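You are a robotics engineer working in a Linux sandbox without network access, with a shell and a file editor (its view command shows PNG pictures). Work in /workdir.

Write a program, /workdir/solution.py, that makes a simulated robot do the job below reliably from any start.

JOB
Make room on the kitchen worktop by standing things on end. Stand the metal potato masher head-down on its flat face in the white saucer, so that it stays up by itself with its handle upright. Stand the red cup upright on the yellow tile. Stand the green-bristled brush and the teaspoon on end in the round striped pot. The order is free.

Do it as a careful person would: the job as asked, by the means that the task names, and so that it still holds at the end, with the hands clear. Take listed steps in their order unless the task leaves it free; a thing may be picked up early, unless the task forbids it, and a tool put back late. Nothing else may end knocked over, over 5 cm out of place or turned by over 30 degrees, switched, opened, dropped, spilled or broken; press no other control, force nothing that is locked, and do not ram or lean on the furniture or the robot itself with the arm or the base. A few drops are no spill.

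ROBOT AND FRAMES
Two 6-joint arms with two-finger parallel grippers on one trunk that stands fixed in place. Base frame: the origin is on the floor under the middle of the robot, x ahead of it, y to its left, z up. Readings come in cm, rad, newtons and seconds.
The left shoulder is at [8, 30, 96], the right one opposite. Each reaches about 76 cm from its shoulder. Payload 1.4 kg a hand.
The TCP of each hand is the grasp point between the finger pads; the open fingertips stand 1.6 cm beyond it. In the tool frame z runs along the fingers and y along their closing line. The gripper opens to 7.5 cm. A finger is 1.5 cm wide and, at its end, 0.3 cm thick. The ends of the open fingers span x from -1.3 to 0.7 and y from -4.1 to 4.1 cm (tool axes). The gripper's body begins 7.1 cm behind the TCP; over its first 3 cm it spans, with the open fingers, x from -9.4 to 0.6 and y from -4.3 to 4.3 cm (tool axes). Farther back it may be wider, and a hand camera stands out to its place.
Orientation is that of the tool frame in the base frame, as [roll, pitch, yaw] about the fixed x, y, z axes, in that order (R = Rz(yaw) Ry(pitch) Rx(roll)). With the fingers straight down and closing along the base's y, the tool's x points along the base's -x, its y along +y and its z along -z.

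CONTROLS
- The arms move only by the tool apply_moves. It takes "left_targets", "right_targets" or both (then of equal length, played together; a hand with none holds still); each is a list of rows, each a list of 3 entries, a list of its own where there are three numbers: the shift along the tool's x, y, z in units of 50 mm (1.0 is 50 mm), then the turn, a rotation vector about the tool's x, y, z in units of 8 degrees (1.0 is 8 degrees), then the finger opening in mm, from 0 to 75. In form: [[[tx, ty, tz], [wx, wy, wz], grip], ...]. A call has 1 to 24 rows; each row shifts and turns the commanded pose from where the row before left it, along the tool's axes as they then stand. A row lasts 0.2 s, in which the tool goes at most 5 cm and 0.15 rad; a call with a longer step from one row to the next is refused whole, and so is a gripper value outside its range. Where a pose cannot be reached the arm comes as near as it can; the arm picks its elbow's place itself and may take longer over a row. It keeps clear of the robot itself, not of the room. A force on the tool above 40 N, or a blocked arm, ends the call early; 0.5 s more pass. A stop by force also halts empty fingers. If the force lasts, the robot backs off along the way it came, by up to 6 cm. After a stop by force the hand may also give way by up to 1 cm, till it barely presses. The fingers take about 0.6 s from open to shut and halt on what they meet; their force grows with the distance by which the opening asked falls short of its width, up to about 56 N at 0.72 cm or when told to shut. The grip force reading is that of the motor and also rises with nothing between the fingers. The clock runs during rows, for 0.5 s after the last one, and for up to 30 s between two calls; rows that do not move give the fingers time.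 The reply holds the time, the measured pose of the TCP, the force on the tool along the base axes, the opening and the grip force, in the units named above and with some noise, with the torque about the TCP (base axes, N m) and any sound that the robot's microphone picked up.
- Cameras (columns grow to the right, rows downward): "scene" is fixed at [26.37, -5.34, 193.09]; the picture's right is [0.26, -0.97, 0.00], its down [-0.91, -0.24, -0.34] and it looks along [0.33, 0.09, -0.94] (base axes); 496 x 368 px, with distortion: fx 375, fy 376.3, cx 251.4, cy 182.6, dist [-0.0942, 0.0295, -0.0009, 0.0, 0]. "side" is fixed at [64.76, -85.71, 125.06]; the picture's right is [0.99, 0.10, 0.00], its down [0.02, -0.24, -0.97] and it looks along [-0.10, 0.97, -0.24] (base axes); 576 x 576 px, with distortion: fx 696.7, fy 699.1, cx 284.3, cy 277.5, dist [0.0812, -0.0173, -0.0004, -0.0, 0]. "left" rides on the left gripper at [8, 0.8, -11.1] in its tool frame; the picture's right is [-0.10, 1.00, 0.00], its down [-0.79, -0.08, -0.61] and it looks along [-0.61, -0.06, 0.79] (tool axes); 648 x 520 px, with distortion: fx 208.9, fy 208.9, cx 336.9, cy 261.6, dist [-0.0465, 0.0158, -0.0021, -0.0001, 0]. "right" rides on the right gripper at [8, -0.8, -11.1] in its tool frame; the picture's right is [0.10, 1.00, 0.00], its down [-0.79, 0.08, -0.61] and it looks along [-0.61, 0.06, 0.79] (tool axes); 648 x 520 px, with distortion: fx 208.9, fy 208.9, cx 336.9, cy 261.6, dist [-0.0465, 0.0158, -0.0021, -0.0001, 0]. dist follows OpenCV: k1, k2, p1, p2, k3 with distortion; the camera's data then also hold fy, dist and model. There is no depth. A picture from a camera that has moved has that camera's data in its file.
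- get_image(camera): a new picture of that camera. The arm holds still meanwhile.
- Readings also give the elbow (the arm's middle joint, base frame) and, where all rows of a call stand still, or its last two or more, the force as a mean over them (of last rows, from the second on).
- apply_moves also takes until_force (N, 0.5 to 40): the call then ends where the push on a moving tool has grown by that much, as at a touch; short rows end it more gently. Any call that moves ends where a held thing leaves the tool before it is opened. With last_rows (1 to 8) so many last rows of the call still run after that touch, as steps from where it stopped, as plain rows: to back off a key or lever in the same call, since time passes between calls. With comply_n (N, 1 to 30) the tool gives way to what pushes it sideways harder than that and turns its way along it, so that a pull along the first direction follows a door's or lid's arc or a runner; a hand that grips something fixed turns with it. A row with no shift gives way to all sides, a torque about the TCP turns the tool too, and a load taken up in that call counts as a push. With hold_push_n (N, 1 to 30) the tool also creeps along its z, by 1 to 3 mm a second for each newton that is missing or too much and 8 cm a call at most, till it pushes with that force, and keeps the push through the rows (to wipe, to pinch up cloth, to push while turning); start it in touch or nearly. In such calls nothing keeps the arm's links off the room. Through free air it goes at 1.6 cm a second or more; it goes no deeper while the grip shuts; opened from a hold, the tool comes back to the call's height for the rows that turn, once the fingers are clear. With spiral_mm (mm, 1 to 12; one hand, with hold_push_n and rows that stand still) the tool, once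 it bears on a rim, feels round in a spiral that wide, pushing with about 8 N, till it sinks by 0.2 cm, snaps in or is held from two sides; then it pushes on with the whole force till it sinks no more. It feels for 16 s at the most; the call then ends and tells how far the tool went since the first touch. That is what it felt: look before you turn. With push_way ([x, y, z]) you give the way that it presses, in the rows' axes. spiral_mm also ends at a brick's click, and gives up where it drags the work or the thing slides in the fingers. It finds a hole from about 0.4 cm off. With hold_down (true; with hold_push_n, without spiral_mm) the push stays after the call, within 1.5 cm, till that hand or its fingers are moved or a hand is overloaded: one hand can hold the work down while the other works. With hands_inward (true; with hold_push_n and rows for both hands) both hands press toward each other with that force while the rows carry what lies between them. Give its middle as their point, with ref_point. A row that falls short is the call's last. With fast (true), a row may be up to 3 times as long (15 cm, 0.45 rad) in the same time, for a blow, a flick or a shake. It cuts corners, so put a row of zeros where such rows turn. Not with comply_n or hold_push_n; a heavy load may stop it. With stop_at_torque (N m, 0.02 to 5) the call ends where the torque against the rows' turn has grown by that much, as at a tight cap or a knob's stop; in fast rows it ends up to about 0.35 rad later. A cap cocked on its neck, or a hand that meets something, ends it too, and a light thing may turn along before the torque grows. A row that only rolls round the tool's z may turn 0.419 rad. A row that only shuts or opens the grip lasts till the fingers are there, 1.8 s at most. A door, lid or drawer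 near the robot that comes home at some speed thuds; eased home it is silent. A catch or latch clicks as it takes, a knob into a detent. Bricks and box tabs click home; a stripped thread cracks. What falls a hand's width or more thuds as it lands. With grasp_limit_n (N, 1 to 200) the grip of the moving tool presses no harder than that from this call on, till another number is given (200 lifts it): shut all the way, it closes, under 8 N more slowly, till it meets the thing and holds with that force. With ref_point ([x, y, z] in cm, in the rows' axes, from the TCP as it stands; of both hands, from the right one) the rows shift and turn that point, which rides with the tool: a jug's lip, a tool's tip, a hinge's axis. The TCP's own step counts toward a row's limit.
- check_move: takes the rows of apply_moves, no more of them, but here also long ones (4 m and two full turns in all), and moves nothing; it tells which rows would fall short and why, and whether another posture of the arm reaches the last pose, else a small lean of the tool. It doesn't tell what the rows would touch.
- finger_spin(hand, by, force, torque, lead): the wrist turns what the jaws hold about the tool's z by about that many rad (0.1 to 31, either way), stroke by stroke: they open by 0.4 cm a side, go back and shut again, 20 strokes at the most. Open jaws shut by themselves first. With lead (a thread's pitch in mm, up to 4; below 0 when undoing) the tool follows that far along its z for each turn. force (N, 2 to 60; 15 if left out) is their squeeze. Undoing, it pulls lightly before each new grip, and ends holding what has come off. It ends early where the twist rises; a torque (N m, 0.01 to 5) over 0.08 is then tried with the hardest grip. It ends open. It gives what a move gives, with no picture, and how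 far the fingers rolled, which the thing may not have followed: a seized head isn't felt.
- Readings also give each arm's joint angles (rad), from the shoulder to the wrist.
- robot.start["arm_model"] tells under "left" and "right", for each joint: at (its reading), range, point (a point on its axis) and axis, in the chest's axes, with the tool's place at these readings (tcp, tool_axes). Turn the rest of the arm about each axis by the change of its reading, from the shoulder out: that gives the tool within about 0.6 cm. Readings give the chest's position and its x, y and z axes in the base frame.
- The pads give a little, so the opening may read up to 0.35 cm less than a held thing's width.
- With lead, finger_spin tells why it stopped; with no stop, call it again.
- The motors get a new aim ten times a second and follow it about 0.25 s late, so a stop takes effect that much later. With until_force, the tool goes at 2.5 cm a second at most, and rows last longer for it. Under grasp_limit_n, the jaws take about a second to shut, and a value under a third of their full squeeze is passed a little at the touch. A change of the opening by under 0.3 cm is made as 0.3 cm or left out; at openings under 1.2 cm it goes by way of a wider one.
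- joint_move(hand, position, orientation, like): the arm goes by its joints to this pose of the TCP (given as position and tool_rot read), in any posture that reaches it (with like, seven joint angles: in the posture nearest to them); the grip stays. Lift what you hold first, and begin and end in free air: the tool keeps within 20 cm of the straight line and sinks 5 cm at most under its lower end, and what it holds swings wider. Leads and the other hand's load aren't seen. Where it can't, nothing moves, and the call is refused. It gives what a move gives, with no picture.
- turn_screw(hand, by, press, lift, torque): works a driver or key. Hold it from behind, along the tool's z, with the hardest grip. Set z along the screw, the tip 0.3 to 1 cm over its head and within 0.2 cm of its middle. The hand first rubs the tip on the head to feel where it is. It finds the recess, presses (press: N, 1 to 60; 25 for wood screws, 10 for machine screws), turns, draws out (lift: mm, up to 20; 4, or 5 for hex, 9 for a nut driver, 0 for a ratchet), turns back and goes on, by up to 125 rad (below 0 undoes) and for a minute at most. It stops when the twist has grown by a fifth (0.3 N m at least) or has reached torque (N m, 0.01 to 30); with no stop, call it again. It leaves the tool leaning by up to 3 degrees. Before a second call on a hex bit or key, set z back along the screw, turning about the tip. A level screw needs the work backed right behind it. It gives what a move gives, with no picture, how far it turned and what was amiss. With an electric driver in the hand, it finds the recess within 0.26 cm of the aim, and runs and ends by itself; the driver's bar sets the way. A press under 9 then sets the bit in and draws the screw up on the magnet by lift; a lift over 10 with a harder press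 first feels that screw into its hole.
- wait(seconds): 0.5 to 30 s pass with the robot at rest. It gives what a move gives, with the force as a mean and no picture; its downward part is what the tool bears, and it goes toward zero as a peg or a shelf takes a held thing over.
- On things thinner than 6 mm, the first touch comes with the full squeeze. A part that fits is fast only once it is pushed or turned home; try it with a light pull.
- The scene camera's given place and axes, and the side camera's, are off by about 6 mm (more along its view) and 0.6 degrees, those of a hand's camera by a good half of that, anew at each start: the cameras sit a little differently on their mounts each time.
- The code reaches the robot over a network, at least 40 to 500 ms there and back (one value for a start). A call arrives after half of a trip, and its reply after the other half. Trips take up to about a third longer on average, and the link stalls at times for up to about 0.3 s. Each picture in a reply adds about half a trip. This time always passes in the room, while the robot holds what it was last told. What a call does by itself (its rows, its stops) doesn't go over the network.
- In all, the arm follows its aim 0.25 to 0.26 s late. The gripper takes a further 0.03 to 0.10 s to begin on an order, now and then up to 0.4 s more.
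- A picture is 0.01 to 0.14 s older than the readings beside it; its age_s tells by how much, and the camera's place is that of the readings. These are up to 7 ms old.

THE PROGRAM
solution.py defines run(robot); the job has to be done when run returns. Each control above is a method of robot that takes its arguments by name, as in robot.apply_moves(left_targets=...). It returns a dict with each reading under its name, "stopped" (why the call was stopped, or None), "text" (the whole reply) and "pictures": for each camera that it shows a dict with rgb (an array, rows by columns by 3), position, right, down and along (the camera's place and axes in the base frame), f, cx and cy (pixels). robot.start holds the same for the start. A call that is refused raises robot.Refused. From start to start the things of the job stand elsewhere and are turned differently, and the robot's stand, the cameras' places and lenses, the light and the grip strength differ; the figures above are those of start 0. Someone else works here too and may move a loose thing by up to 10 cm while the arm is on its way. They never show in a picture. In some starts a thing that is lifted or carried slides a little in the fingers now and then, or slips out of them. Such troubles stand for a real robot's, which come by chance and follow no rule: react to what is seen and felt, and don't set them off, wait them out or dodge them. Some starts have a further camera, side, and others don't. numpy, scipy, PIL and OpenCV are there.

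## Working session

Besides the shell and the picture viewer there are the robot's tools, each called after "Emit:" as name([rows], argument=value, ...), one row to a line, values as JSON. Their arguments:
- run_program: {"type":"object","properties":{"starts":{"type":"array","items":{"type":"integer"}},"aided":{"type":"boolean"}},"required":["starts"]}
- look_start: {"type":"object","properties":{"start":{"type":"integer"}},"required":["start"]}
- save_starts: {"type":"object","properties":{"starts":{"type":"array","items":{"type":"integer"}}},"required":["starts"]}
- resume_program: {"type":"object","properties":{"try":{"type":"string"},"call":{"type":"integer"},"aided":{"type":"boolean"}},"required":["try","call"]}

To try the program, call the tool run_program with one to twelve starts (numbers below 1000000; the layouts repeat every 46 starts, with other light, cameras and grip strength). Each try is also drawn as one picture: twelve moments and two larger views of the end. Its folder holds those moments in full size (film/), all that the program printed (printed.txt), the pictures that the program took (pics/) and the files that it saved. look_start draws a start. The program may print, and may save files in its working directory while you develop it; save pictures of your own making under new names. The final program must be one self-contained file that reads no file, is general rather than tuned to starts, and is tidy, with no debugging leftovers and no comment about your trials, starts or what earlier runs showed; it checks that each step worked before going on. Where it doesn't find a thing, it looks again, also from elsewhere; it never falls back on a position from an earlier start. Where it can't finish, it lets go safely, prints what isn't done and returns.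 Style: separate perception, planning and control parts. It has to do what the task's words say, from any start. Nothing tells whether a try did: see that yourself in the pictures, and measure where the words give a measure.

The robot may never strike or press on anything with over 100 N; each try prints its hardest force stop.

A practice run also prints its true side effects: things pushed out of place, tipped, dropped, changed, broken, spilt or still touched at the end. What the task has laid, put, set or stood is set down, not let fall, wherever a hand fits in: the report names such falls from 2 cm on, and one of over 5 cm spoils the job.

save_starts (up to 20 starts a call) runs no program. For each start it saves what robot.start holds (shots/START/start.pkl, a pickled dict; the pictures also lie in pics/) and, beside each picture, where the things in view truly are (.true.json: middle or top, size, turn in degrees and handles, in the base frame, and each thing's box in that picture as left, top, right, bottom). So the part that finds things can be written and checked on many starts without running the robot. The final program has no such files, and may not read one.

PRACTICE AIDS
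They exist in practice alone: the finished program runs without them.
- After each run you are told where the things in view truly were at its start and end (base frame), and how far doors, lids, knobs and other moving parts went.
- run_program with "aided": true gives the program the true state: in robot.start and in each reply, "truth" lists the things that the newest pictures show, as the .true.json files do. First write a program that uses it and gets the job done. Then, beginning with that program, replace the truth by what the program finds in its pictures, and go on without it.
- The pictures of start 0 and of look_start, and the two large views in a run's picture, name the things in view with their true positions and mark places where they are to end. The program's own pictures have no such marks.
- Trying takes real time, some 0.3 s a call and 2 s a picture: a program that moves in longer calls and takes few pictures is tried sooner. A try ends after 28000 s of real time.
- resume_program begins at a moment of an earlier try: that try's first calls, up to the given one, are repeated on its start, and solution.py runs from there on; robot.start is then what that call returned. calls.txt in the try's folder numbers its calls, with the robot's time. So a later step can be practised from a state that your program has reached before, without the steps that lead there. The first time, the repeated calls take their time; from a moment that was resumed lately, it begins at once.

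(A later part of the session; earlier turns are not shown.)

```bash
cd /workdir; cat src/p3*.py src/p4*.py src/p5*.py
```

```text
# ======================================================================
# Perception: pictures and the cameras' calibration
# ======================================================================

def sample(image, uv):
    """Values of a float image at an array of pixels; nan off the picture."""
    flat = uv.reshape(-1, 2)
    padded = np.concatenate([flat, np.zeros((1024 - len(flat) % 1024, 2), np.float32)])
    values = cv2.remap(image, padded.reshape(-1, 1024, 2), None, cv2.INTER_LINEAR,
                       borderValue=(np.nan,) * 4)
    values = values.reshape((-1,) + image.shape[2:])
    return values[:len(flat)].reshape(uv.shape[:-1] + image.shape[2:])


def overlaps(rays, centres, radii):
    """Whether unit rays from the origin meet any of some balls."""
    least = np.sqrt(np.maximum(np.sum(centres ** 2, -1) - radii ** 2, 0))
    return (rays @ np.swapaxes(centres, -1, -2) > least[..., None, :]).any(-1)


def in_sight(points, centre, radius):
    """Whether a ball leaves points in sight from the origin."""
    length = np.einsum("...i,...i", points, points)
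    ahead = np.einsum("...i,...i", points, centre)
    share = np.clip(ahead / length, 0, 1)
    return np.sum(centre ** 2, -1) - share * (2 * ahead - share * length) > radius ** 2


class View:
    """A picture with its lens, the camera's given pose and its calibrated pose."""

    # Lowest and highest lightness, redness and yellowness, as logarithms against the wood.
    COLOURS = {"wood": ((-0.5, -0.08, -0.1), (0.4, 0.13, 0.22)),
               "white": ((-0.6, -0.3, -0.5), (9, -0.05, -0.07)),
               "pale": ((-1.2, -0.3, -0.5), (9, 0.05, 0.05)),
               "steel": ((-9, -0.25, -0.4), (-0.2, 0.13, 0.25)),
               "dark": ((-9, -0.3, -0.6), (-0.5, 0.2, 0.3)),
               "red": ((-9, 0.25, -9), (9, 9, 9)),
               "yellow": ((-0.9, -0.25, 0.2), (9, 0.12, 9)),
               "green": ((-9, -9, -0.3), (9, -0.23, 9))}
    SOFTNESS = np.array([0.3, 0.06, 0.08], np.float32)

    def __init__(self, camera, picture):
        self.camera = camera
        self.rgb = np.ascontiguousarray(picture["rgb"][..., :3], np.uint8)
        self.focal = (picture["f"], picture.get("fy", picture["f"]))
        self.centre = (picture["cx"], picture["cy"])
        self.dist = [float(d) for d in picture.get("dist", np.zeros(5))]
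        u, _, vt = np.linalg.svd(np.array([picture[k] for k in ("right", "down", "along")]).T)
        self.given = shift(picture["position"])
        self.given[:3, :3] = u @ vt
        self.pose = self.given
        self.joints = None
        self.slack = np.zeros(6)
        self.hidden = np.zeros(self.rgb.shape[:2], bool)
        self.features = []
        self.wood = np.zeros(3, np.float32)
        self.cache = None

    def pixels(self, local):
        """Pixels of points in the camera's frame; those behind it fall off the picture."""
        depth = np.maximum(local[..., 2], 1e-3)
        x, y = local[..., 0] / depth, local[..., 1] / depth
        r = np.minimum(x * x + y * y, 6)
        k1, k2, p1, p2 = self.dist[:4]
        gain = 1 + r * (k1 + k2 * r) + 2 * (p1 * y + p2 * x)
        uv = np.stack([(x * gain + p2 * r) * self.focal[0] + self.centre[0],
                       (y * gain + p1 * r) * self.focal[1] + self.centre[1]], -1)
        return np.clip(uv, -3000, 3000).astype(np.float32)

    def project(self, points):
        return self.pixels((points - origin(self.pose)) @ self.pose[:3, :3])

    def shadow(self, blocks):
        """The pixels that convex blocks cover, given their corners in the camera's frame."""
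        mask = np.zeros(self.hidden.shape, np.uint8)
        for corners in blocks:
            outline = cv2.convexHull(np.rint(self.pixels(corners)).astype(np.int32))
            cv2.fillConvexPoly(mask, outline, 1)
        return cv2.dilate(mask, np.ones((5, 5), np.uint8)) > 0

    def hide_balls(self, centres, radii):
        height, width = self.hidden.shape
        rows, columns = grid(np.arange(1.5, height, 4), np.arange(1.5, width, 4))
        plane = cv2.undistortPoints((np.c_[columns, rows][:, None] - self.centre) / self.focal,
                                    np.eye(3), np.array(self.dist))[:, 0]
        covered = overlaps(unit(np.c_[plane, np.ones(len(plane))]),
                           apply(inverse(self.pose), centres), radii)
        coarse = covered.reshape(len(np.unique(rows)), -1).astype(np.uint8)
        self.hidden |= cv2.resize(coarse, (width, height), interpolation=cv2.INTER_NEAREST) > 0

    def tones(self):
        """Lightness, redness and yellowness; nan where the robot is in the way."""
        if self.cache is None:
            smooth = cv2.GaussianBlur(self.rgb.astype(np.float32), (0, 0), 0.7)
            mix = np.array([(1 / 3, 1 / 3, 1 / 3), (1, -1, 0), (0.5, 0.5, -1)], np.float32)
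            self.cache = cv2.transform(cv2.log(smooth + 20), mix)
            self.cache[self.hidden] = np.nan
        return self.cache

    def balance(self, otherwise):
        """Take the tone of the worktop's wood from this picture, if it shows enough of it."""
        x, y = grid(np.arange(38, 80.0), np.arange(-30, 30.0))
        tones = sample(self.tones(), self.project(np.c_[x, y, np.full(len(x), WORKTOP)]))
        tones = tones[np.isfinite(tones[:, 0])]
        woody = tones[(np.abs(tones[:, 1:] - otherwise[1:]) < (0.13, 0.22)).all(1)]
        self.wood = np.median(woody, 0) if len(woody) > 150 else otherwise

    def colour(self, name, uv):
        """How well pixels have a colour, from 0 to 1."""
        tones = sample(self.tones(), uv)
        low, high = np.float32(self.COLOURS[name]) + self.wood
        inside = np.minimum(tones - low, high - tones) / self.SOFTNESS
        return np.clip(np.minimum.reduce([inside[..., n] for n in range(3)]) + 0.5, 0, 1)


class Calibration:
    """Finds where the cameras and hands truly are, by bundle adjustment.

    The readings come from the motors and are degrees off. Texture on the worktop and
    the wall is matched between pictures, and the offsets and sag of the joints, the
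    cameras' mounts and a little slack for each picture are fitted to the matches.
    """

    # Planes on which pictures are straightened for matching: corner, steps, size.
    PLANES = (((100, 65, WORKTOP), (0, -0.2, 0), (-0.2, 0, 0), (600, 350)),
              ((92, 75, 150), (0, -0.25, 0), (0, 0, -0.25), (560, 260)))
    # Expected sizes of the errors: of an arm and its camera's mount, the scene camera, a picture.
    ARM_SPREAD = np.r_[np.array([0.7, 0.5, 0.5, 3, 2, 3, 0.2, 0.2, 0.2]) * DEG, np.full(3, 0.2),
                       np.full(3, 0.3), np.full(3, 0.2 * DEG)]
    SCENE_SPREAD = np.r_[0.5, 0.5, 0.8, np.full(3, 0.5 * DEG)]
    SLACK_SPREAD = np.r_[np.full(3, 0.06), np.full(3, 0.15 * DEG)]
    SPAN = {"left": slice(0, 18), "right": slice(18, 36), "scene": slice(36, 42)}
    MATCH_NOISE, FINGER_NOISE = 0.005, 0.03
    FIRST, PARTNERS, MATCHES_PER_PAIR = 13, (8, 4), 70

    def __init__(self, mounts):
        self.mounts = mounts
        self.errors = np.zeros(42)
        self.arms = {hand: Arm(hand) for hand in HANDS}
        self.fingertips = {}
        self.views = []
        self.matches = np.zeros((0, 9))

    def mount(self, hand):
        return self.mounts[hand] @ screw(self.errors[self.SPAN[hand]][12:])

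    def _camera_poses(self, views, errors, slack):
        """Poses of views that one camera took."""
        camera = views[0].camera
        if camera not in HANDS:
            return np.array([view.given for view in views]) @ screw(errors)
        tools = Arm(camera, errors[:12]).tool([view.joints for view in views])
        return tools @ screw(slack) @ self.mounts[camera] @ screw(errors[12:])

    def place(self, view):
        """Give a view its pose from what is known so far."""
        if view.camera in HANDS and view.joints is None:
            view.joints = Arm(view.camera).joints(view.given @ inverse(self.mounts[view.camera]))
        errors = self.errors[self.SPAN[view.camera]]
        view.pose = self._camera_poses([view], errors, view.slack)[0]

    def _features(self, view, plane):
        """Rays, descriptors and places of the features on a straightened picture."""
        corner, across, down = (np.array(v, float) for v in plane[:3])
        cols, rows = np.meshgrid(*map(np.arange, plane[3]))
        uv = view.project(corner + cols[..., None] * across + rows[..., None] * down)
        grey = cv2.cvtColor(view.rgb, cv2.COLOR_RGB2GRAY)
        flat = cv2.remap(grey, uv, None, cv2.INTER_CUBIC, borderMode=cv2.BORDER_REPLICATE)
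        free = cv2.remap((~view.hidden).astype(np.uint8), uv, None, cv2.INTER_NEAREST)
        sift = cv2.SIFT_create(contrastThreshold=0.012)
        found = sift.detect(flat, cv2.erode(free, np.ones((9, 9), np.uint8)))
        keys = list({key.pt: key for key in found}.values())
        if len(keys) < 5:
            return None
        for key in keys:
            key.angle = 0
        keys, words = sift.compute(flat, keys)
        spots = np.array([key.pt for key in keys]) - 0.25
        places = corner + spots[:, :1] * across + spots[:, 1:] * down
        rays = unit(apply(inverse(view.pose), places))
        return rays, np.sqrt(words / words.sum(1, keepdims=True)), places.astype(np.float32)

    def _match(self, i, j):
        """Rows of: both views' numbers, both rays, and a flag for lying on the worktop."""
        rows = [np.zeros((0, 9))]
        for a, b in zip(self.views[i].features, self.views[j].features):
            if a is None or b is None:
                continue
            cost = 2 - 2 * a[1] @ b[1].T
            gap = np.sum(a[2] ** 2, 1)[:, None] + np.sum(b[2] ** 2, 1) - 2 * a[2] @ b[2].T
            cost[gap > 14 ** 2] = 9
            best, lowest = cost.argmin(1), np.partition(cost, 1, 1)
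            mutual = cost.argmin(0)[best] == np.arange(len(best))
            good = np.flatnonzero(mutual & (lowest[:, 0] < np.minimum(0.2, 0.55 * lowest[:, 1])))
            good = good[np.linspace(0, len(good) - 1, min(len(good), self.MATCHES_PER_PAIR),
                                    dtype=int)]
            rows.append(np.c_[np.tile([i, j], (len(good), 1)), a[0][good], b[0][best[good]],
                              self._bare(self.views[i], a[2][good])])
        return np.concatenate(rows)

    @staticmethod
    def _bare(view, places):
        """Whether places on a matching plane are plain wood of the worktop."""
        near = (places[:, 2] == WORKTOP) & (places[:, 0] > 38) & (places[:, 0] < 78)
        around = view.project(places[:, None] + ring(0.7, 0, 6)[0])
        return near & (view.colour("wood", around).mean(1) > 0.8)

    def add(self, view):
        """Match a view with the first ones, unless one like it is already there."""
        if any(old.camera == view.camera and offset(old.pose, view.pose, 20) < 7 for old in self.views):
            return
        view.features = [self._features(view, plane) for plane in self.PLANES]
        new = len(self.views)
        self.views.append(view)
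        olds = sorted({*range(min(new, self.FIRST)), *range(max(new - 2, 0), new)})
        pairs = [self._match(new, old) for old in olds
                 if np.linalg.norm(origin(view.pose) - origin(self.views[old].pose)) > 2.5]
        pairs.sort(key=len, reverse=True)
        count = self.PARTNERS[new > self.FIRST]
        with_scene = [pair for pair in pairs[count:] if len(pair) and pair[0, 1] == 0]
        self.matches = np.concatenate([self.matches] + pairs[:count] + with_scene)

    def _misfit(self, p1, a, p2, b):
        """Angles by which matches miss: across their epipolar line, and along it
        if they lie on the worktop."""
        base = p2 - p1 + 1e-6
        n1, n2 = np.cross(base, a), np.cross(base, b)
        across = np.sum(n1 * b, 1) / np.sqrt(np.sum(n1 ** 2 + n2 ** 2, 1))
        level = unit(base[:, :2])
        spots, blur = [], 0
        for p, ray in ((p1, a), (p2, b)):
            fall = np.minimum(ray[:, 2], -0.05)
            length = (WORKTOP - p[:, 2]) / fall
            spots.append(p[:, :2] + ray[:, :2] * length[:, None])
            blur = blur + length ** 2 * (1 + (np.sum(ray[:, :2] * level, 1) / fall) ** 2)
        return np.stack([across, np.sum((spots[0] - spots[1]) * level, 1) / np.sqrt(blur)])

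    def _match_equations(self, tolerance):
        """Weighted misfits and their derivatives by a small twist of each camera."""
        poses = np.array([view.pose for view in self.views])
        ends = self.matches[:, :2].astype(int).T
        rays = (self.matches[:, 2:5], self.matches[:, 5:8])

        def place(camera_poses, end):
            pose = camera_poses[ends[end]]
            return origin(pose), np.einsum("nij,nj->ni", pose[:, :3, :3], rays[end])

        first, second = place(poses, 0), place(poses, 1)
        misfit = self._misfit(*first, *second)
        nudged = [poses @ screw(step) for step in np.eye(6) * 1e-6]
        slopes = np.stack([self._misfit(*place(p, 0), *second) for p in nudged]
                          + [self._misfit(*first, *place(p, 1)) for p in nudged], -1)
        weight = 1 / (1 + np.cumsum(misfit ** 2, 0) / tolerance ** 2) / self.MATCH_NOISE
        weight[1] *= self.matches[:, 8]
        slopes = (slopes - misfit[..., None]) * weight[..., None] / 1e-6
        columns = np.tile((ends.T[:, :, None] * 6 + np.arange(6)).ravel(), 2)
        matrix = sparse.csr_matrix((slopes.ravel(), columns, np.arange(0, slopes.size + 1, 12)),
                                   shape=(misfit.size, 6 * len(poses)))
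        return (matrix.T @ matrix).toarray(), matrix.T @ (misfit * weight).ravel()

    def _pose_slopes(self):
        """Derivatives of the views' poses by the errors and by their slack."""
        count = len(self.views)
        slopes = np.zeros((count, 6, 42 + 6 * count))
        for camera, span in self.SPAN.items():
            numbers = [n for n, view in enumerate(self.views) if view.camera == camera]
            if not numbers:
                continue
            views, errors = [self.views[n] for n in numbers], self.errors[span]
            slack = np.array([view.slack for view in views])
            nudged = [self._camera_poses(views, errors + step, slack)
                      for step in np.eye(len(errors)) * 1e-6]
            nudged += [self._camera_poses(views, errors, slack + step) for step in np.eye(6) * 1e-6]
            twists = unscrew(inverse(np.array([view.pose for view in views])) @ np.array(nudged))
            for n, twist in zip(numbers, twists.transpose(1, 2, 0) / 1e-6):
                slopes[n, :, span] = twist[:, :-6]
                slopes[n, :, 42 + 6 * n:48 + 6 * n] = twist[:, -6:]
        return slopes.reshape(6 * count, -1)

    def adjust(self, tolerances):
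        """One Gauss-Newton step for each tolerance, beyond which a match counts as wrong."""
        spread = np.r_[self.ARM_SPREAD, self.ARM_SPREAD, self.SCENE_SPREAD,
                       np.tile(self.SLACK_SPREAD, len(self.views))]
        for tolerance in tolerances if len(self.matches) else ():
            x = np.concatenate([self.errors] + [view.slack for view in self.views])
            chain = self._pose_slopes()
            normal, gradient = self._match_equations(tolerance)
            normal = chain.T @ normal @ chain + np.diag(spread ** -2)
            gradient = chain.T @ gradient + x / spread ** 2
            for hand, (point, seen) in self.fingertips.items():
                part = slice(self.SPAN[hand].start + 12, self.SPAN[hand].stop)
                nudged = self.mounts[hand] @ screw(x[part] + np.eye(6) * 1e-6)
                now = apply(inverse(self.mount(hand)), point)
                slopes = (apply(inverse(nudged), point) - now).T / 1e-6 / self.FINGER_NOISE
                normal[part, part] += slopes.T @ slopes
                gradient[part] += slopes.T @ (now - seen) / self.FINGER_NOISE
            x -= np.linalg.solve(normal, gradient)
            self.errors = x[:42]
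            self.arms = {hand: Arm(hand, x[self.SPAN[hand]][:12]) for hand in HANDS}
            for view, slack in zip(self.views, x[42:].reshape(-1, 6)):
                view.slack = slack
                errors = self.errors[self.SPAN[view.camera]]
                view.pose = self._camera_poses([view], errors, slack)[0]




# ======================================================================
# Perception: fitting shapes to pictures
# ======================================================================

class Sight:
    """The evidence that one view gives for poses of a shape.

    The poses are given in a frame; screens are balls that hide what lies behind them.
    """

    def __init__(self, view, shape, frame=np.eye(4), screens=(), lying=True):
        self.view, self.shape = view, shape
        self.frame = inverse(view.pose) @ frame
        self.screens = [(apply(inverse(view.pose), centre).astype(np.float32), radius)
                        for centre, radius in screens]
        self.spots = [group for group in shape.spots if lying or group[0] != "wood"]

    def _open(self, points):
        """Whether the screens leave points in the camera's frame in sight."""
        return np.all([in_sight(points, *screen) for screen in self.screens], 0)

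    def worth(self, pose):
        """The share of the outline that is seen, times the pixels to a centimetre."""
        distance = np.linalg.norm(apply(self.frame @ pose, self.shape.middle))
        return np.isfinite(self.edges(pose[None], 1.2)).mean() * self.view.focal[0] / distance

    def edges(self, poses, reach):
        """For each edge probe, by how much the contrast across it exceeds that along it.

        Pixels as far as reach to either side are compared. Unseen probes give nan.
        """
        local = (self.frame @ poses).astype(np.float32)
        points, tangents, wide, thick, normals = self.shape.edges.transpose(1, 0, 2)
        rays = points - origin(inverse(local))[:, None]
        out = np.cross(tangents, rays)
        distance = np.sqrt(np.einsum("...i,...i", out, out)) + 1e-6
        extent = np.hypot(*(np.einsum("nmi,mi->nm", out, axis) for axis in (wide, thick))) / distance
        extent /= np.sqrt(np.maximum(1 - (extent / distance) ** 2, 0.2))
        least = (local[:, 2, :3] @ points.T + local[:, 2, 3:]) * (reach / self.view.focal[0])
        extent = np.where(extent > 0, np.maximum(extent, least), 0)
        outline = points + out * (extent / distance)[..., None]
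        seen = apply(local, outline)
        uv = self.view.pixels(seen)
        along = reach * unit(self.view.pixels(apply(local, outline + 0.2 * tangents)) - uv)
        contrasts = []
        for step in (along[..., ::-1] * np.float32([1, -1]), along):
            change = sample(self.view.tones(), uv + step) - sample(self.view.tones(), uv - step)
            contrasts.append(1 / (1 + 4 * np.sqrt(change ** 2 @ np.float32([1, 4, 3]))))
        front = np.einsum("nmi,mi->nm", rays, normals) <= 0
        return np.where(front & self._open(seen), contrasts[1] - contrasts[0], np.nan)

    def colours(self, poses):
        """How many colour probes are seen, and how well all the colours agree, from 0 to 1."""
        local = (self.frame @ poses).astype(np.float32)
        camera = origin(inverse(local))
        count, groups, agreement = (np.zeros(len(poses)) for _ in range(3))
        for colour, points, normals in self.spots:
            seen = apply(local, points)
            fit = self.view.colour(colour, self.view.pixels(seen))
            valid = (camera @ normals.T >= np.sum(points * normals, 1)) & self._open(seen)
            valid &= np.isfinite(fit)
            number = valid.sum(1)
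            mean = np.where(valid, fit, 0).sum(1) / np.maximum(number, 1)
            agreement += np.log(0.05 + 0.95 * mean) * (number > 0)
            groups += number > 0
            count += number
        return count * (groups / max(len(self.spots), 1)), np.exp(agreement / np.maximum(groups, 1))


class Fit:
    """Searches for the pose with which a shape best explains some sights."""

    CHANCE_COLOUR, CHANCE_EDGE, NO_COLOUR, KEPT = 0.4, 0.1, 0.7, 12

    def __init__(self, sights):
        self.sights = sights
        self.random = np.random.default_rng(0)

    def focused(self, pose, count):
        """A fit with those sights that show a pose best."""
        worths = np.array([sight.worth(pose) for sight in self.sights])
        return Fit([self.sights[n] for n in np.argsort(-worths)[:count] if worths[n] > 1])

    def score(self, poses, reach=None):
        """Evidence beyond chance, summed over the probes; without reach, of colours alone."""
        flat = poses.reshape(-1, 4, 4)
        total = np.zeros(len(flat))
        for sight, some in itertools.product(self.sights, batches(len(flat), 3000)):
            count, agreement = sight.colours(flat[some])
            total[some] += count * (agreement - self.CHANCE_COLOUR)
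            if reach:
                total[some] += np.nansum(sight.edges(flat[some], reach) - self.CHANCE_EDGE, 1)
        return total.reshape(poses.shape[:-2])

    def quality(self, pose):
        """How many whole outlines the sights add up to, and how well they support a pose."""
        if not self.sights:
            return 0, 0
        edges = np.array([sight.edges(pose[None], 1.2)[0] for sight in self.sights])
        count, agreement = np.array([sight.colours(pose[None]) for sight in self.sights])[..., 0].T
        seen = np.isfinite(edges).sum()
        colours = count @ agreement / count.sum() if count.any() else self.NO_COLOUR
        return seen / edges.shape[1], colours * np.nansum(edges) / max(seen, 1)

    def refine(self, pivot, tail, spread, reaches=(2, 1.5, 1.2, 1.2, 1.2), tries=48):
        """The best pose of the form pivot @ screw(twist) @ tail.

        A cross-entropy search for twists of about the given spread, one round for each reach.
        """
        best = np.zeros(6)
        steps = self.random.normal(size=(2 * tries, 6))
        for reach in reaches:
            steps[0] = 0
            twists = best + steps
            scores = self.score(pivot @ screw(twists * spread) @ tail, reach)
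            scores -= 0.1 * np.sum(twists ** 2 * (spread > 0), -1)
            kept = twists[np.argsort(-scores)[:self.KEPT]]
            best = kept[0]
            steps = self.random.normal(size=(tries, self.KEPT)) @ (kept - best)
            steps *= self.random.uniform(0.3, 1.2, (tries, 1)) / np.sqrt(self.KEPT)
        return pivot @ screw(best * spread) @ tail

    def search(self, pivots, tails, spread, seeds=5):
        """The best pose near any of many guesses, each a pivot with its tail."""
        poses = pivots @ tails
        chosen, scores = np.arange(len(poses)), 0
        for n, sight in enumerate(self.sights, 1):
            scores = scores + Fit([sight]).score(poses[chosen])
            order = np.argsort(-scores)[:max(len(poses) // (4 * n), 500)]
            chosen, scores = chosen[order], scores[order]
        chosen = chosen[:500]
        scores = self.score(poses[chosen], 3)
        marks = apply(poses[chosen], self.sights[0].shape.edges[::12, 0])
        found = []
        while len(found) < seeds and np.isfinite(scores).any():
            n = chosen[scores.argmax()]
            scores[np.linalg.norm(marks - marks[scores.argmax()], axis=-1).max(1) < 2.5] = -np.inf
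            pose = self.focused(poses[n], 3).refine(pivots[n], tails[n], spread, (3, 2.5, 2, 1.5))
            found.append((self.score(pose, 1.5), pose, tails[n]))
        _, pose, tail = max(found, key=lambda entry: entry[0])
        return self.focused(pose, 5).refine(pose @ inverse(tail), tail, spread / 3)


class Mosaic:
    """A view from above, merged from pictures, of what stands out from the wood around it.

    It finds a flat, shiny thing, which has no colour of its own.
    """

    CELL, REACH, HEIGHT = 0.25, 36, 0.8

    def __init__(self, views, low, high, blocks):
        x, y = np.meshgrid(*map(np.arange, low, high, [self.CELL] * 2), indexing="ij")
        self.places = np.stack([x, y, np.full(x.shape, WORKTOP + self.HEIGHT)], -1)
        total, weights = 0, 0.2
        for view in views:
            uv = view.project(self.places)
            flat = cv2.remap(view.rgb, uv, None, cv2.INTER_LINEAR, borderMode=cv2.BORDER_REPLICATE)
            odd = np.linalg.norm(np.log((flat + 20.0) / (cv2.medianBlur(flat, 25) + 20.0)), axis=2)
            ahead = [apply(inverse(view.pose), block) for block in blocks]
            covered = view.hidden | view.shadow(block for block in ahead if block[:, 2].min() > 1)
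            rays = origin(view.pose) - self.places
            sharpness = view.focal[0] * rays[..., 2] / np.sum(rays ** 2, -1)
            weight = cv2.remap(np.uint8(~covered), uv, None, cv2.INTER_NEAREST)
            weight = weight * np.minimum(sharpness / 3, 1) ** 2
            total, weights = total + weight * np.clip(odd / 0.3 - 0.3, 0, 1), weights + weight
        self.image = np.float32(total / weights)

    def _template(self, shape):
        """Weights that count for the shape's outline from above, and against a band around it."""
        steps = np.arange(-self.REACH, self.REACH + 1) * self.CELL
        points = np.stack(grid(steps, steps, np.arange(0.2, 1.2, 0.3)), 1)
        gaps = shape.distance(points).reshape(len(steps), len(steps), -1).min(-1)
        inside, band = gaps < 0.1, (gaps > 0.7) & (gaps < 1.8)
        return np.float32(inside / inside.sum() - 1.5 * band / band.sum())

    def matches(self, shape, count):
        """The level poses at which a shape fits best, and how well, up to 1."""
        template = self._template(shape)
        angles = np.arange(0, 360, 6.0)
        scores = np.array([cv2.filter2D(self.image, -1, cv2.warpAffine(
            template, cv2.getRotationMatrix2D((self.REACH, self.REACH), angle, 1), template.shape),
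            borderType=cv2.BORDER_CONSTANT) for angle in angles])
        best = scores.max(0)
        peaks = np.argwhere(best == ndimage.maximum_filter(best, 9))
        rows, columns = peaks[np.argsort(-best[tuple(peaks.T)])[:count]].T
        headings = angles[scores[:, rows, columns].argmax(0)] * DEG
        return (shift(self.places[rows, columns] - self.HEIGHT * UP) @ turn("z", headings),
                best[rows, columns])
```

```bash
cd /workdir; cat src/p6*.py
```

```text
# ======================================================================
# Perception: what is where
# ======================================================================

@dataclass(eq=False)
class Thing:
    """A shape with what is believed of it.

    play is the turn that a coarse search may be off by. pose is where it was last seen, with
    what support, and views are pictures taken since it last moved. While a hand holds it,
    grasp is its pose in that hand's tool frame.
    """
    shape: Shape
    play: float = 0.0
    pose: np.ndarray = None
    support: float = 0.0
    lost: bool = True
    stowed: bool = False
    views: list = field(default_factory=list)
    hand: str = None
    grasp: np.ndarray = None

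    @property
    def name(self):
        return self.shape.name

    def points(self, pose=None):
        return apply(self.pose if pose is None else pose, self.shape.hull)

    def moved(self, pose):
        """How far any part of it is from where it would be at a pose."""
        return np.linalg.norm(self.points(pose) - self.points(), axis=1).max()

    def nearest_rest(self):
        return self.shape.rests[np.argmax(self.shape.rests[:, 2, :3] @ self.pose[2, :3])]


class World:
    """Keeps track of the things."""

    AREA = ((28, -48), (85, 48))
    # Where things can lie, from the hob's front knob: up to its edge, the sink and the tins.
    BARE = ((-14.5, -71), (33, -4.8))
    TILE_TOP, SAUCER_FLOOR, POT_FLOOR, POT_RIM = 1.2, 0.45, 0.6, 11.9
    GUESSES, NEARBY = 40000, 13
    FOUND, LOST = 0.12, 0.08

    def __init__(self):
        self.hob = Thing(hob_shape(), 1 * DEG)
        self.pot = Thing(pot_shape())
        self.saucer = Thing(saucer_shape())
        self.tile = Thing(tile_shape(), 8 * DEG)
        self.masher = Thing(masher_shape(), 20 * DEG)
        self.cup = Thing(cup_shape(), 25 * DEG)
        self.brush = Thing(brush_shape(), 8 * DEG)
        self.spoon = Thing(spoon_shape(), 4 * DEG)
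        self.loose = [self.pot, self.saucer, self.tile, self.masher, self.cup, self.brush, self.spoon]
        self.random = np.random.default_rng(0)

    def standing(self):
        return [thing for thing in self.loose if thing.pose is not None and not thing.hand]

    def bare(self):
        """Two corners of the free part of the worktop."""
        return np.array(self.BARE) + self.hob.pose[:2, 3]

    def screens(self, *seen):
        """Balls that stand for the bulky things, other than those that are to be seen."""
        return [(apply(thing.pose, thing.shape.middle * UP), radius)
                for thing, radius in ((self.pot, 6.3), (self.cup, 3.7))
                if not (thing.lost or thing in seen)]

    def _fit(self, thing, views):
        return Fit([Sight(view, thing.shape, screens=self.screens(thing)) for view in views])

    def _settle(self, thing, fit):
        """The believed pose, moved a little along the worktop to fit."""
        pivot = shift(origin(thing.pose))
        return fit.refine(pivot, inverse(pivot) @ thing.pose, np.r_[0.2, 0.2, 0, 0, 0, thing.play / 4])

    def _height(self, places):
        """Height of what a cup or a masher would stand on at some places."""
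        height = np.full(len(places), WORKTOP)
        for base, radius, top in ((self.tile, 5, self.TILE_TOP), (self.saucer, 3, self.SAUCER_FLOOR)):
            if base.pose is not None:
                height += top * (np.linalg.norm(places - base.pose[:2, 3], axis=1) < radius)
        return height

    def _guesses(self, thing, views, radius):
        """Pivots and resting poses for a thing, within a radius of where it was."""
        low, high = self.AREA if self.hob.lost else self.bare()
        rests = thing.shape.rests if thing.pose is not None else thing.shape.rests[:1]
        if thing is self.spoon:
            others = [other for other in self.standing() if not (other.lost or other is thing)]
            mosaic = Mosaic(views, low, high, [other.points() for other in others])
            pivots, scores = mosaic.matches(thing.shape, 30)
            for other in others:
                gaps = other.shape.distance(apply(inverse(other.pose) @ pivots, thing.shape.hull))
                scores *= np.clip(np.median(gaps, 1) / 3, 0, 1) ** 0.5
            if thing.pose is not None:
                scores *= apart(pivots, thing.pose) < radius
            note("mosaic", pivots[np.argsort(-scores)[:3]], np.sort(scores)[::-1][:3])
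            pivots = np.repeat(pivots[scores > max(0.3, 0.85 * scores.max())], len(rests), 0)
        else:
            places = self.random.uniform(low, high, (self.GUESSES * len(rests), 2))
            if thing.pose is not None:
                places = places[np.linalg.norm(places - thing.pose[:2, 3], axis=1) < radius]
            places = places[:self.GUESSES]
            heights = self._height(places) if thing in (self.cup, self.masher) else WORKTOP
            headings = (thing.play > 2 * DEG) * self.random.uniform(-np.pi, np.pi, len(places))
            pivots = shift(*places.T, heights) @ turn("z", headings)
        return pivots, rests[np.arange(len(pivots)) % len(rests)]

    def _search(self, thing, views, radius):
        """The likeliest pose of a thing, and its support."""
        pivots, tails = self._guesses(thing, views, radius)
        if not len(pivots):
            return None, 0
        fit = self._fit(thing, sorted(views, key=lambda view: view.camera in HANDS))
        pose = fit.search(pivots, tails, np.r_[0.7, 0.7, 0, 0, 0, thing.play])
        seen, support = fit.focused(pose, 5).quality(pose)
        note("search", thing.name, pose, seen, support)
        return pose, support * (seen > 0.5)

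    def _find(self, thing, fresh):
        """Search for a lost thing, the farther afield the longer it has been missed."""
        thing.views = fresh + thing.views[:10]
        pose, support = self._search(thing, thing.views, self.NEARBY + 3 * len(thing.views))
        if support > self.FOUND:
            thing.pose, thing.support, thing.lost = pose, support, False

    def _follow(self, thing, fresh, closely):
        """Check that a thing is still where it was or near by, and refine that."""
        fit = self._fit(thing, fresh).focused(thing.pose, 3)
        seen, support = fit.quality(thing.pose)
        if seen < 0.3 or support > self.LOST and not closely:
            return
        pose = self._settle(thing, fit)
        support = fit.quality(pose)[1]
        note("follow", thing.name, pose, seen, support)
        if support < max(self.LOST, 0.6 * thing.support * closely):
            elsewhere, rival = self._search(thing, fresh, self.NEARBY)
            if rival > max(self.FOUND, 1.5 * support):
                pose, support = elsewhere, rival
        if support < self.LOST:
            thing.lost, thing.views = True, fresh
            return
        if thing.moved(pose) > 1:
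            thing.pose, thing.views = pose, []
        fit = self._fit(thing, thing.views + fresh).focused(thing.pose, 5)
        thing.pose, thing.views = self._settle(thing, fit), [sight.view for sight in fit.sights]

    def update(self, fresh, wanted):
        """Follow the wanted things closely, and make sure of the others."""
        if self.hob.lost:
            self._find(self.hob, fresh)
        for thing in self.loose:
            if thing.hand or thing.stowed:
                continue
            if not thing.lost:
                self._follow(thing, fresh, thing in wanted)
            elif thing in wanted or thing in (self.pot, self.masher):
                self._find(thing, fresh)
            else:
                thing.views = fresh + thing.views[:10]

    def above_rim(self, points):
        """Whether points are not hidden in the pot."""
        aside = np.linalg.norm(points[:, :2] - self.pot.pose[:2, 3], axis=1)
        return (aside > 6) | (points[:, 2] > WORKTOP + self.POT_RIM + 0.5)

    def set_down(self, thing, base):
        """Note that a thing has been let go of, on a base or on the bare worktop."""
        thing.hand, thing.views, thing.stowed = None, [], base is self.pot
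        if not thing.stowed:
            rest = thing.nearest_rest()
            level = thing.pose @ inverse(rest)
            height = self._height(level[None, :2, 3])[0] if base else WORKTOP
            heading = np.arctan2(level[1, 0], level[0, 0])
            thing.pose = shift(*level[:2, 3], height) @ turn("z", heading) @ rest

    def drop(self, thing):
        """Note that a thing has left the hand by mishap."""
        self.set_down(thing, None)
        thing.lost = True

    def in_place(self, thing):
        """Whether a thing has been seen to stand where the job wants it."""
        if thing.lost or thing.hand:
            return False
        if thing in (self.spoon, self.brush):
            return thing.stowed
        base, reach = (self.saucer, 1.2) if thing is self.masher else (self.tile, 2.5)
        return bool(not base.lost and thing.pose[2, 2] > 0.99 and apart(thing.pose, base.pose) < reach)

    def follow_grasp(self, thing, views, tool):
        """Measure how a held thing sits in the hand. It may have slid or turned between the pads."""
        fit = Fit([Sight(view, thing.shape, tool, self.screens(thing), False) for view in views])
        spread = np.r_[0.25, 0.15, 0.25, np.array([1, 2, 1]) * DEG]
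        kept = fit.refine(np.eye(4), thing.grasp, spread, (3, 2, 1.5, 1.2, 1.2, 1.2), 64)
        slides = screw(self.random.normal(size=(6000, 6)) * [2.5, 0, 2.5, 0, 15 * DEG, 0])
        slides = slides[thing.shape.distance(origin(inverse(slides @ thing.grasp))) < 0.8][:500]
        slid = fit.search(slides, np.tile(thing.grasp, (len(slides), 1, 1)), 2 * spread)
        grasp = slid if fit.score(slid, 1.2) > 1.15 * max(fit.score(kept, 1.2), 0) + 2 else kept
        seen, support = fit.quality(grasp)
        note("grasp", thing.name, tool @ grasp, seen, support, unscrew(grasp @ inverse(thing.grasp)),
             tool @ thing.grasp, tool @ kept, tool @ slid, fit.score(kept, 1.2), fit.score(slid, 1.2))
        if seen > 0.3 and support > self.LOST:
            thing.grasp = grasp


class Eyes:
    """Takes pictures, calibrates with them and tells the world."""

    def __init__(self, robot, motion):
        self.robot, self.motion = robot, motion
        self.world = World()
        self.lenses = {hand: View(hand, robot.start["pictures"][hand]) for hand in HANDS}
        self.calibration = Calibration({hand: inverse(motion.aim[hand]) @ self.lenses[hand].given
                                        for hand in HANDS})
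        for hand in HANDS:
            self._hide_hand(self.lenses[hand])
        self.woods = {camera: [np.float32([5.15, 0.15, 0.2])] for camera in HANDS + ("scene",)}
        self.postures = {hand: Arm(hand).outlooks() for hand in HANDS}
        self.recent = []

    def balls(self, hand):
        links = self.calibration.arms[hand].links(self.motion.joints[hand])
        return Body.centres(links, self.motion.width[hand])

    def tool(self, hand):
        return self.calibration.arms[hand].tool(self.motion.joints[hand])

    def _hide_hand(self, view):
        camera = inverse(self.calibration.mount(view.camera))
        blocks = Body.blocks(self.motion.width[view.camera])
        view.hidden |= view.shadow(apply(camera, block) for block in blocks)

    def picture(self, camera):
        """A new view; a hand's is taken again if its arm had not come to rest."""
        for _ in range(3):
            reply = self.robot.get_image(camera=camera)
            view = View(camera, reply["pictures"][camera])
            self.calibration.place(view)
            if camera not in HANDS or self.motion.rests_at(camera, view.joints):
                break
        for hand in HANDS:
            part = Body.LINKS if hand == camera else slice(None)
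            view.hide_balls(self.balls(hand)[part], Body.RADII[part] + 0.3)
        if camera in HANDS:
            self._hide_hand(view)
        view.balance(np.median(self.woods[camera], 0))
        self.woods[camera].append(view.wood)
        self.calibration.add(view)
        self.recent.append(view)
        note("picture", camera, view, reply.get("truth"))
        return view

    def _measure_fingertips(self, hand):
        """Tell the calibration where a hand's camera sees the open fingers."""
        view = copy.copy(self.lenses[hand])
        shots = [other.rgb for other in self.calibration.views if other.camera == hand]
        view.rgb = np.mean(shots, 0).astype(np.uint8)
        view.pose, view.hidden = self.calibration.mounts[hand], np.zeros_like(view.hidden)
        fit = Fit([Sight(view, fingers_shape())])
        tip = 1.6 * UP
        pose = fit.refine(np.eye(4), np.eye(4), np.r_[np.full(3, 0.3), np.zeros(3)],
                          (5, 4, 3, 2, 1.5, 1.2, 1.2), 300)
        note("fingers", hand, pose, *fit.quality(pose))
        if fit.quality(pose)[1] > World.FOUND:
            self.calibration.fingertips[hand] = tip, apply(inverse(view.pose) @ pose, tip)

    def calibrate(self):
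        """The first calibration and search, from varied pictures taken with open hands."""
        for hand in HANDS:
            self._measure_fingertips(hand)
        self.calibration.adjust([0.05, 0.03, 0.02, 0.01, 0.006, 0.004, 0.003, 0.003])
        self.world.update(list(self.recent), self.world.loose)

    def look(self, cameras, *wanted):
        """Take pictures and bring the world up to date."""
        while self.recent:
            self.recent.pop().cache = None
        known = len(self.calibration.views)
        fresh = [self.picture(camera) for camera in cameras]
        if len(self.calibration.views) > known:
            self.calibration.adjust([0.006, 0.003])
            for view in fresh:
                self.calibration.place(view)
        for thing in self.world.loose:
            if thing.hand:
                thing.pose = self.tool(thing.hand) @ thing.grasp
        self.world.update(fresh, wanted)
        self.recent += [view for thing in self.world.loose for view in thing.views]
        return fresh
```

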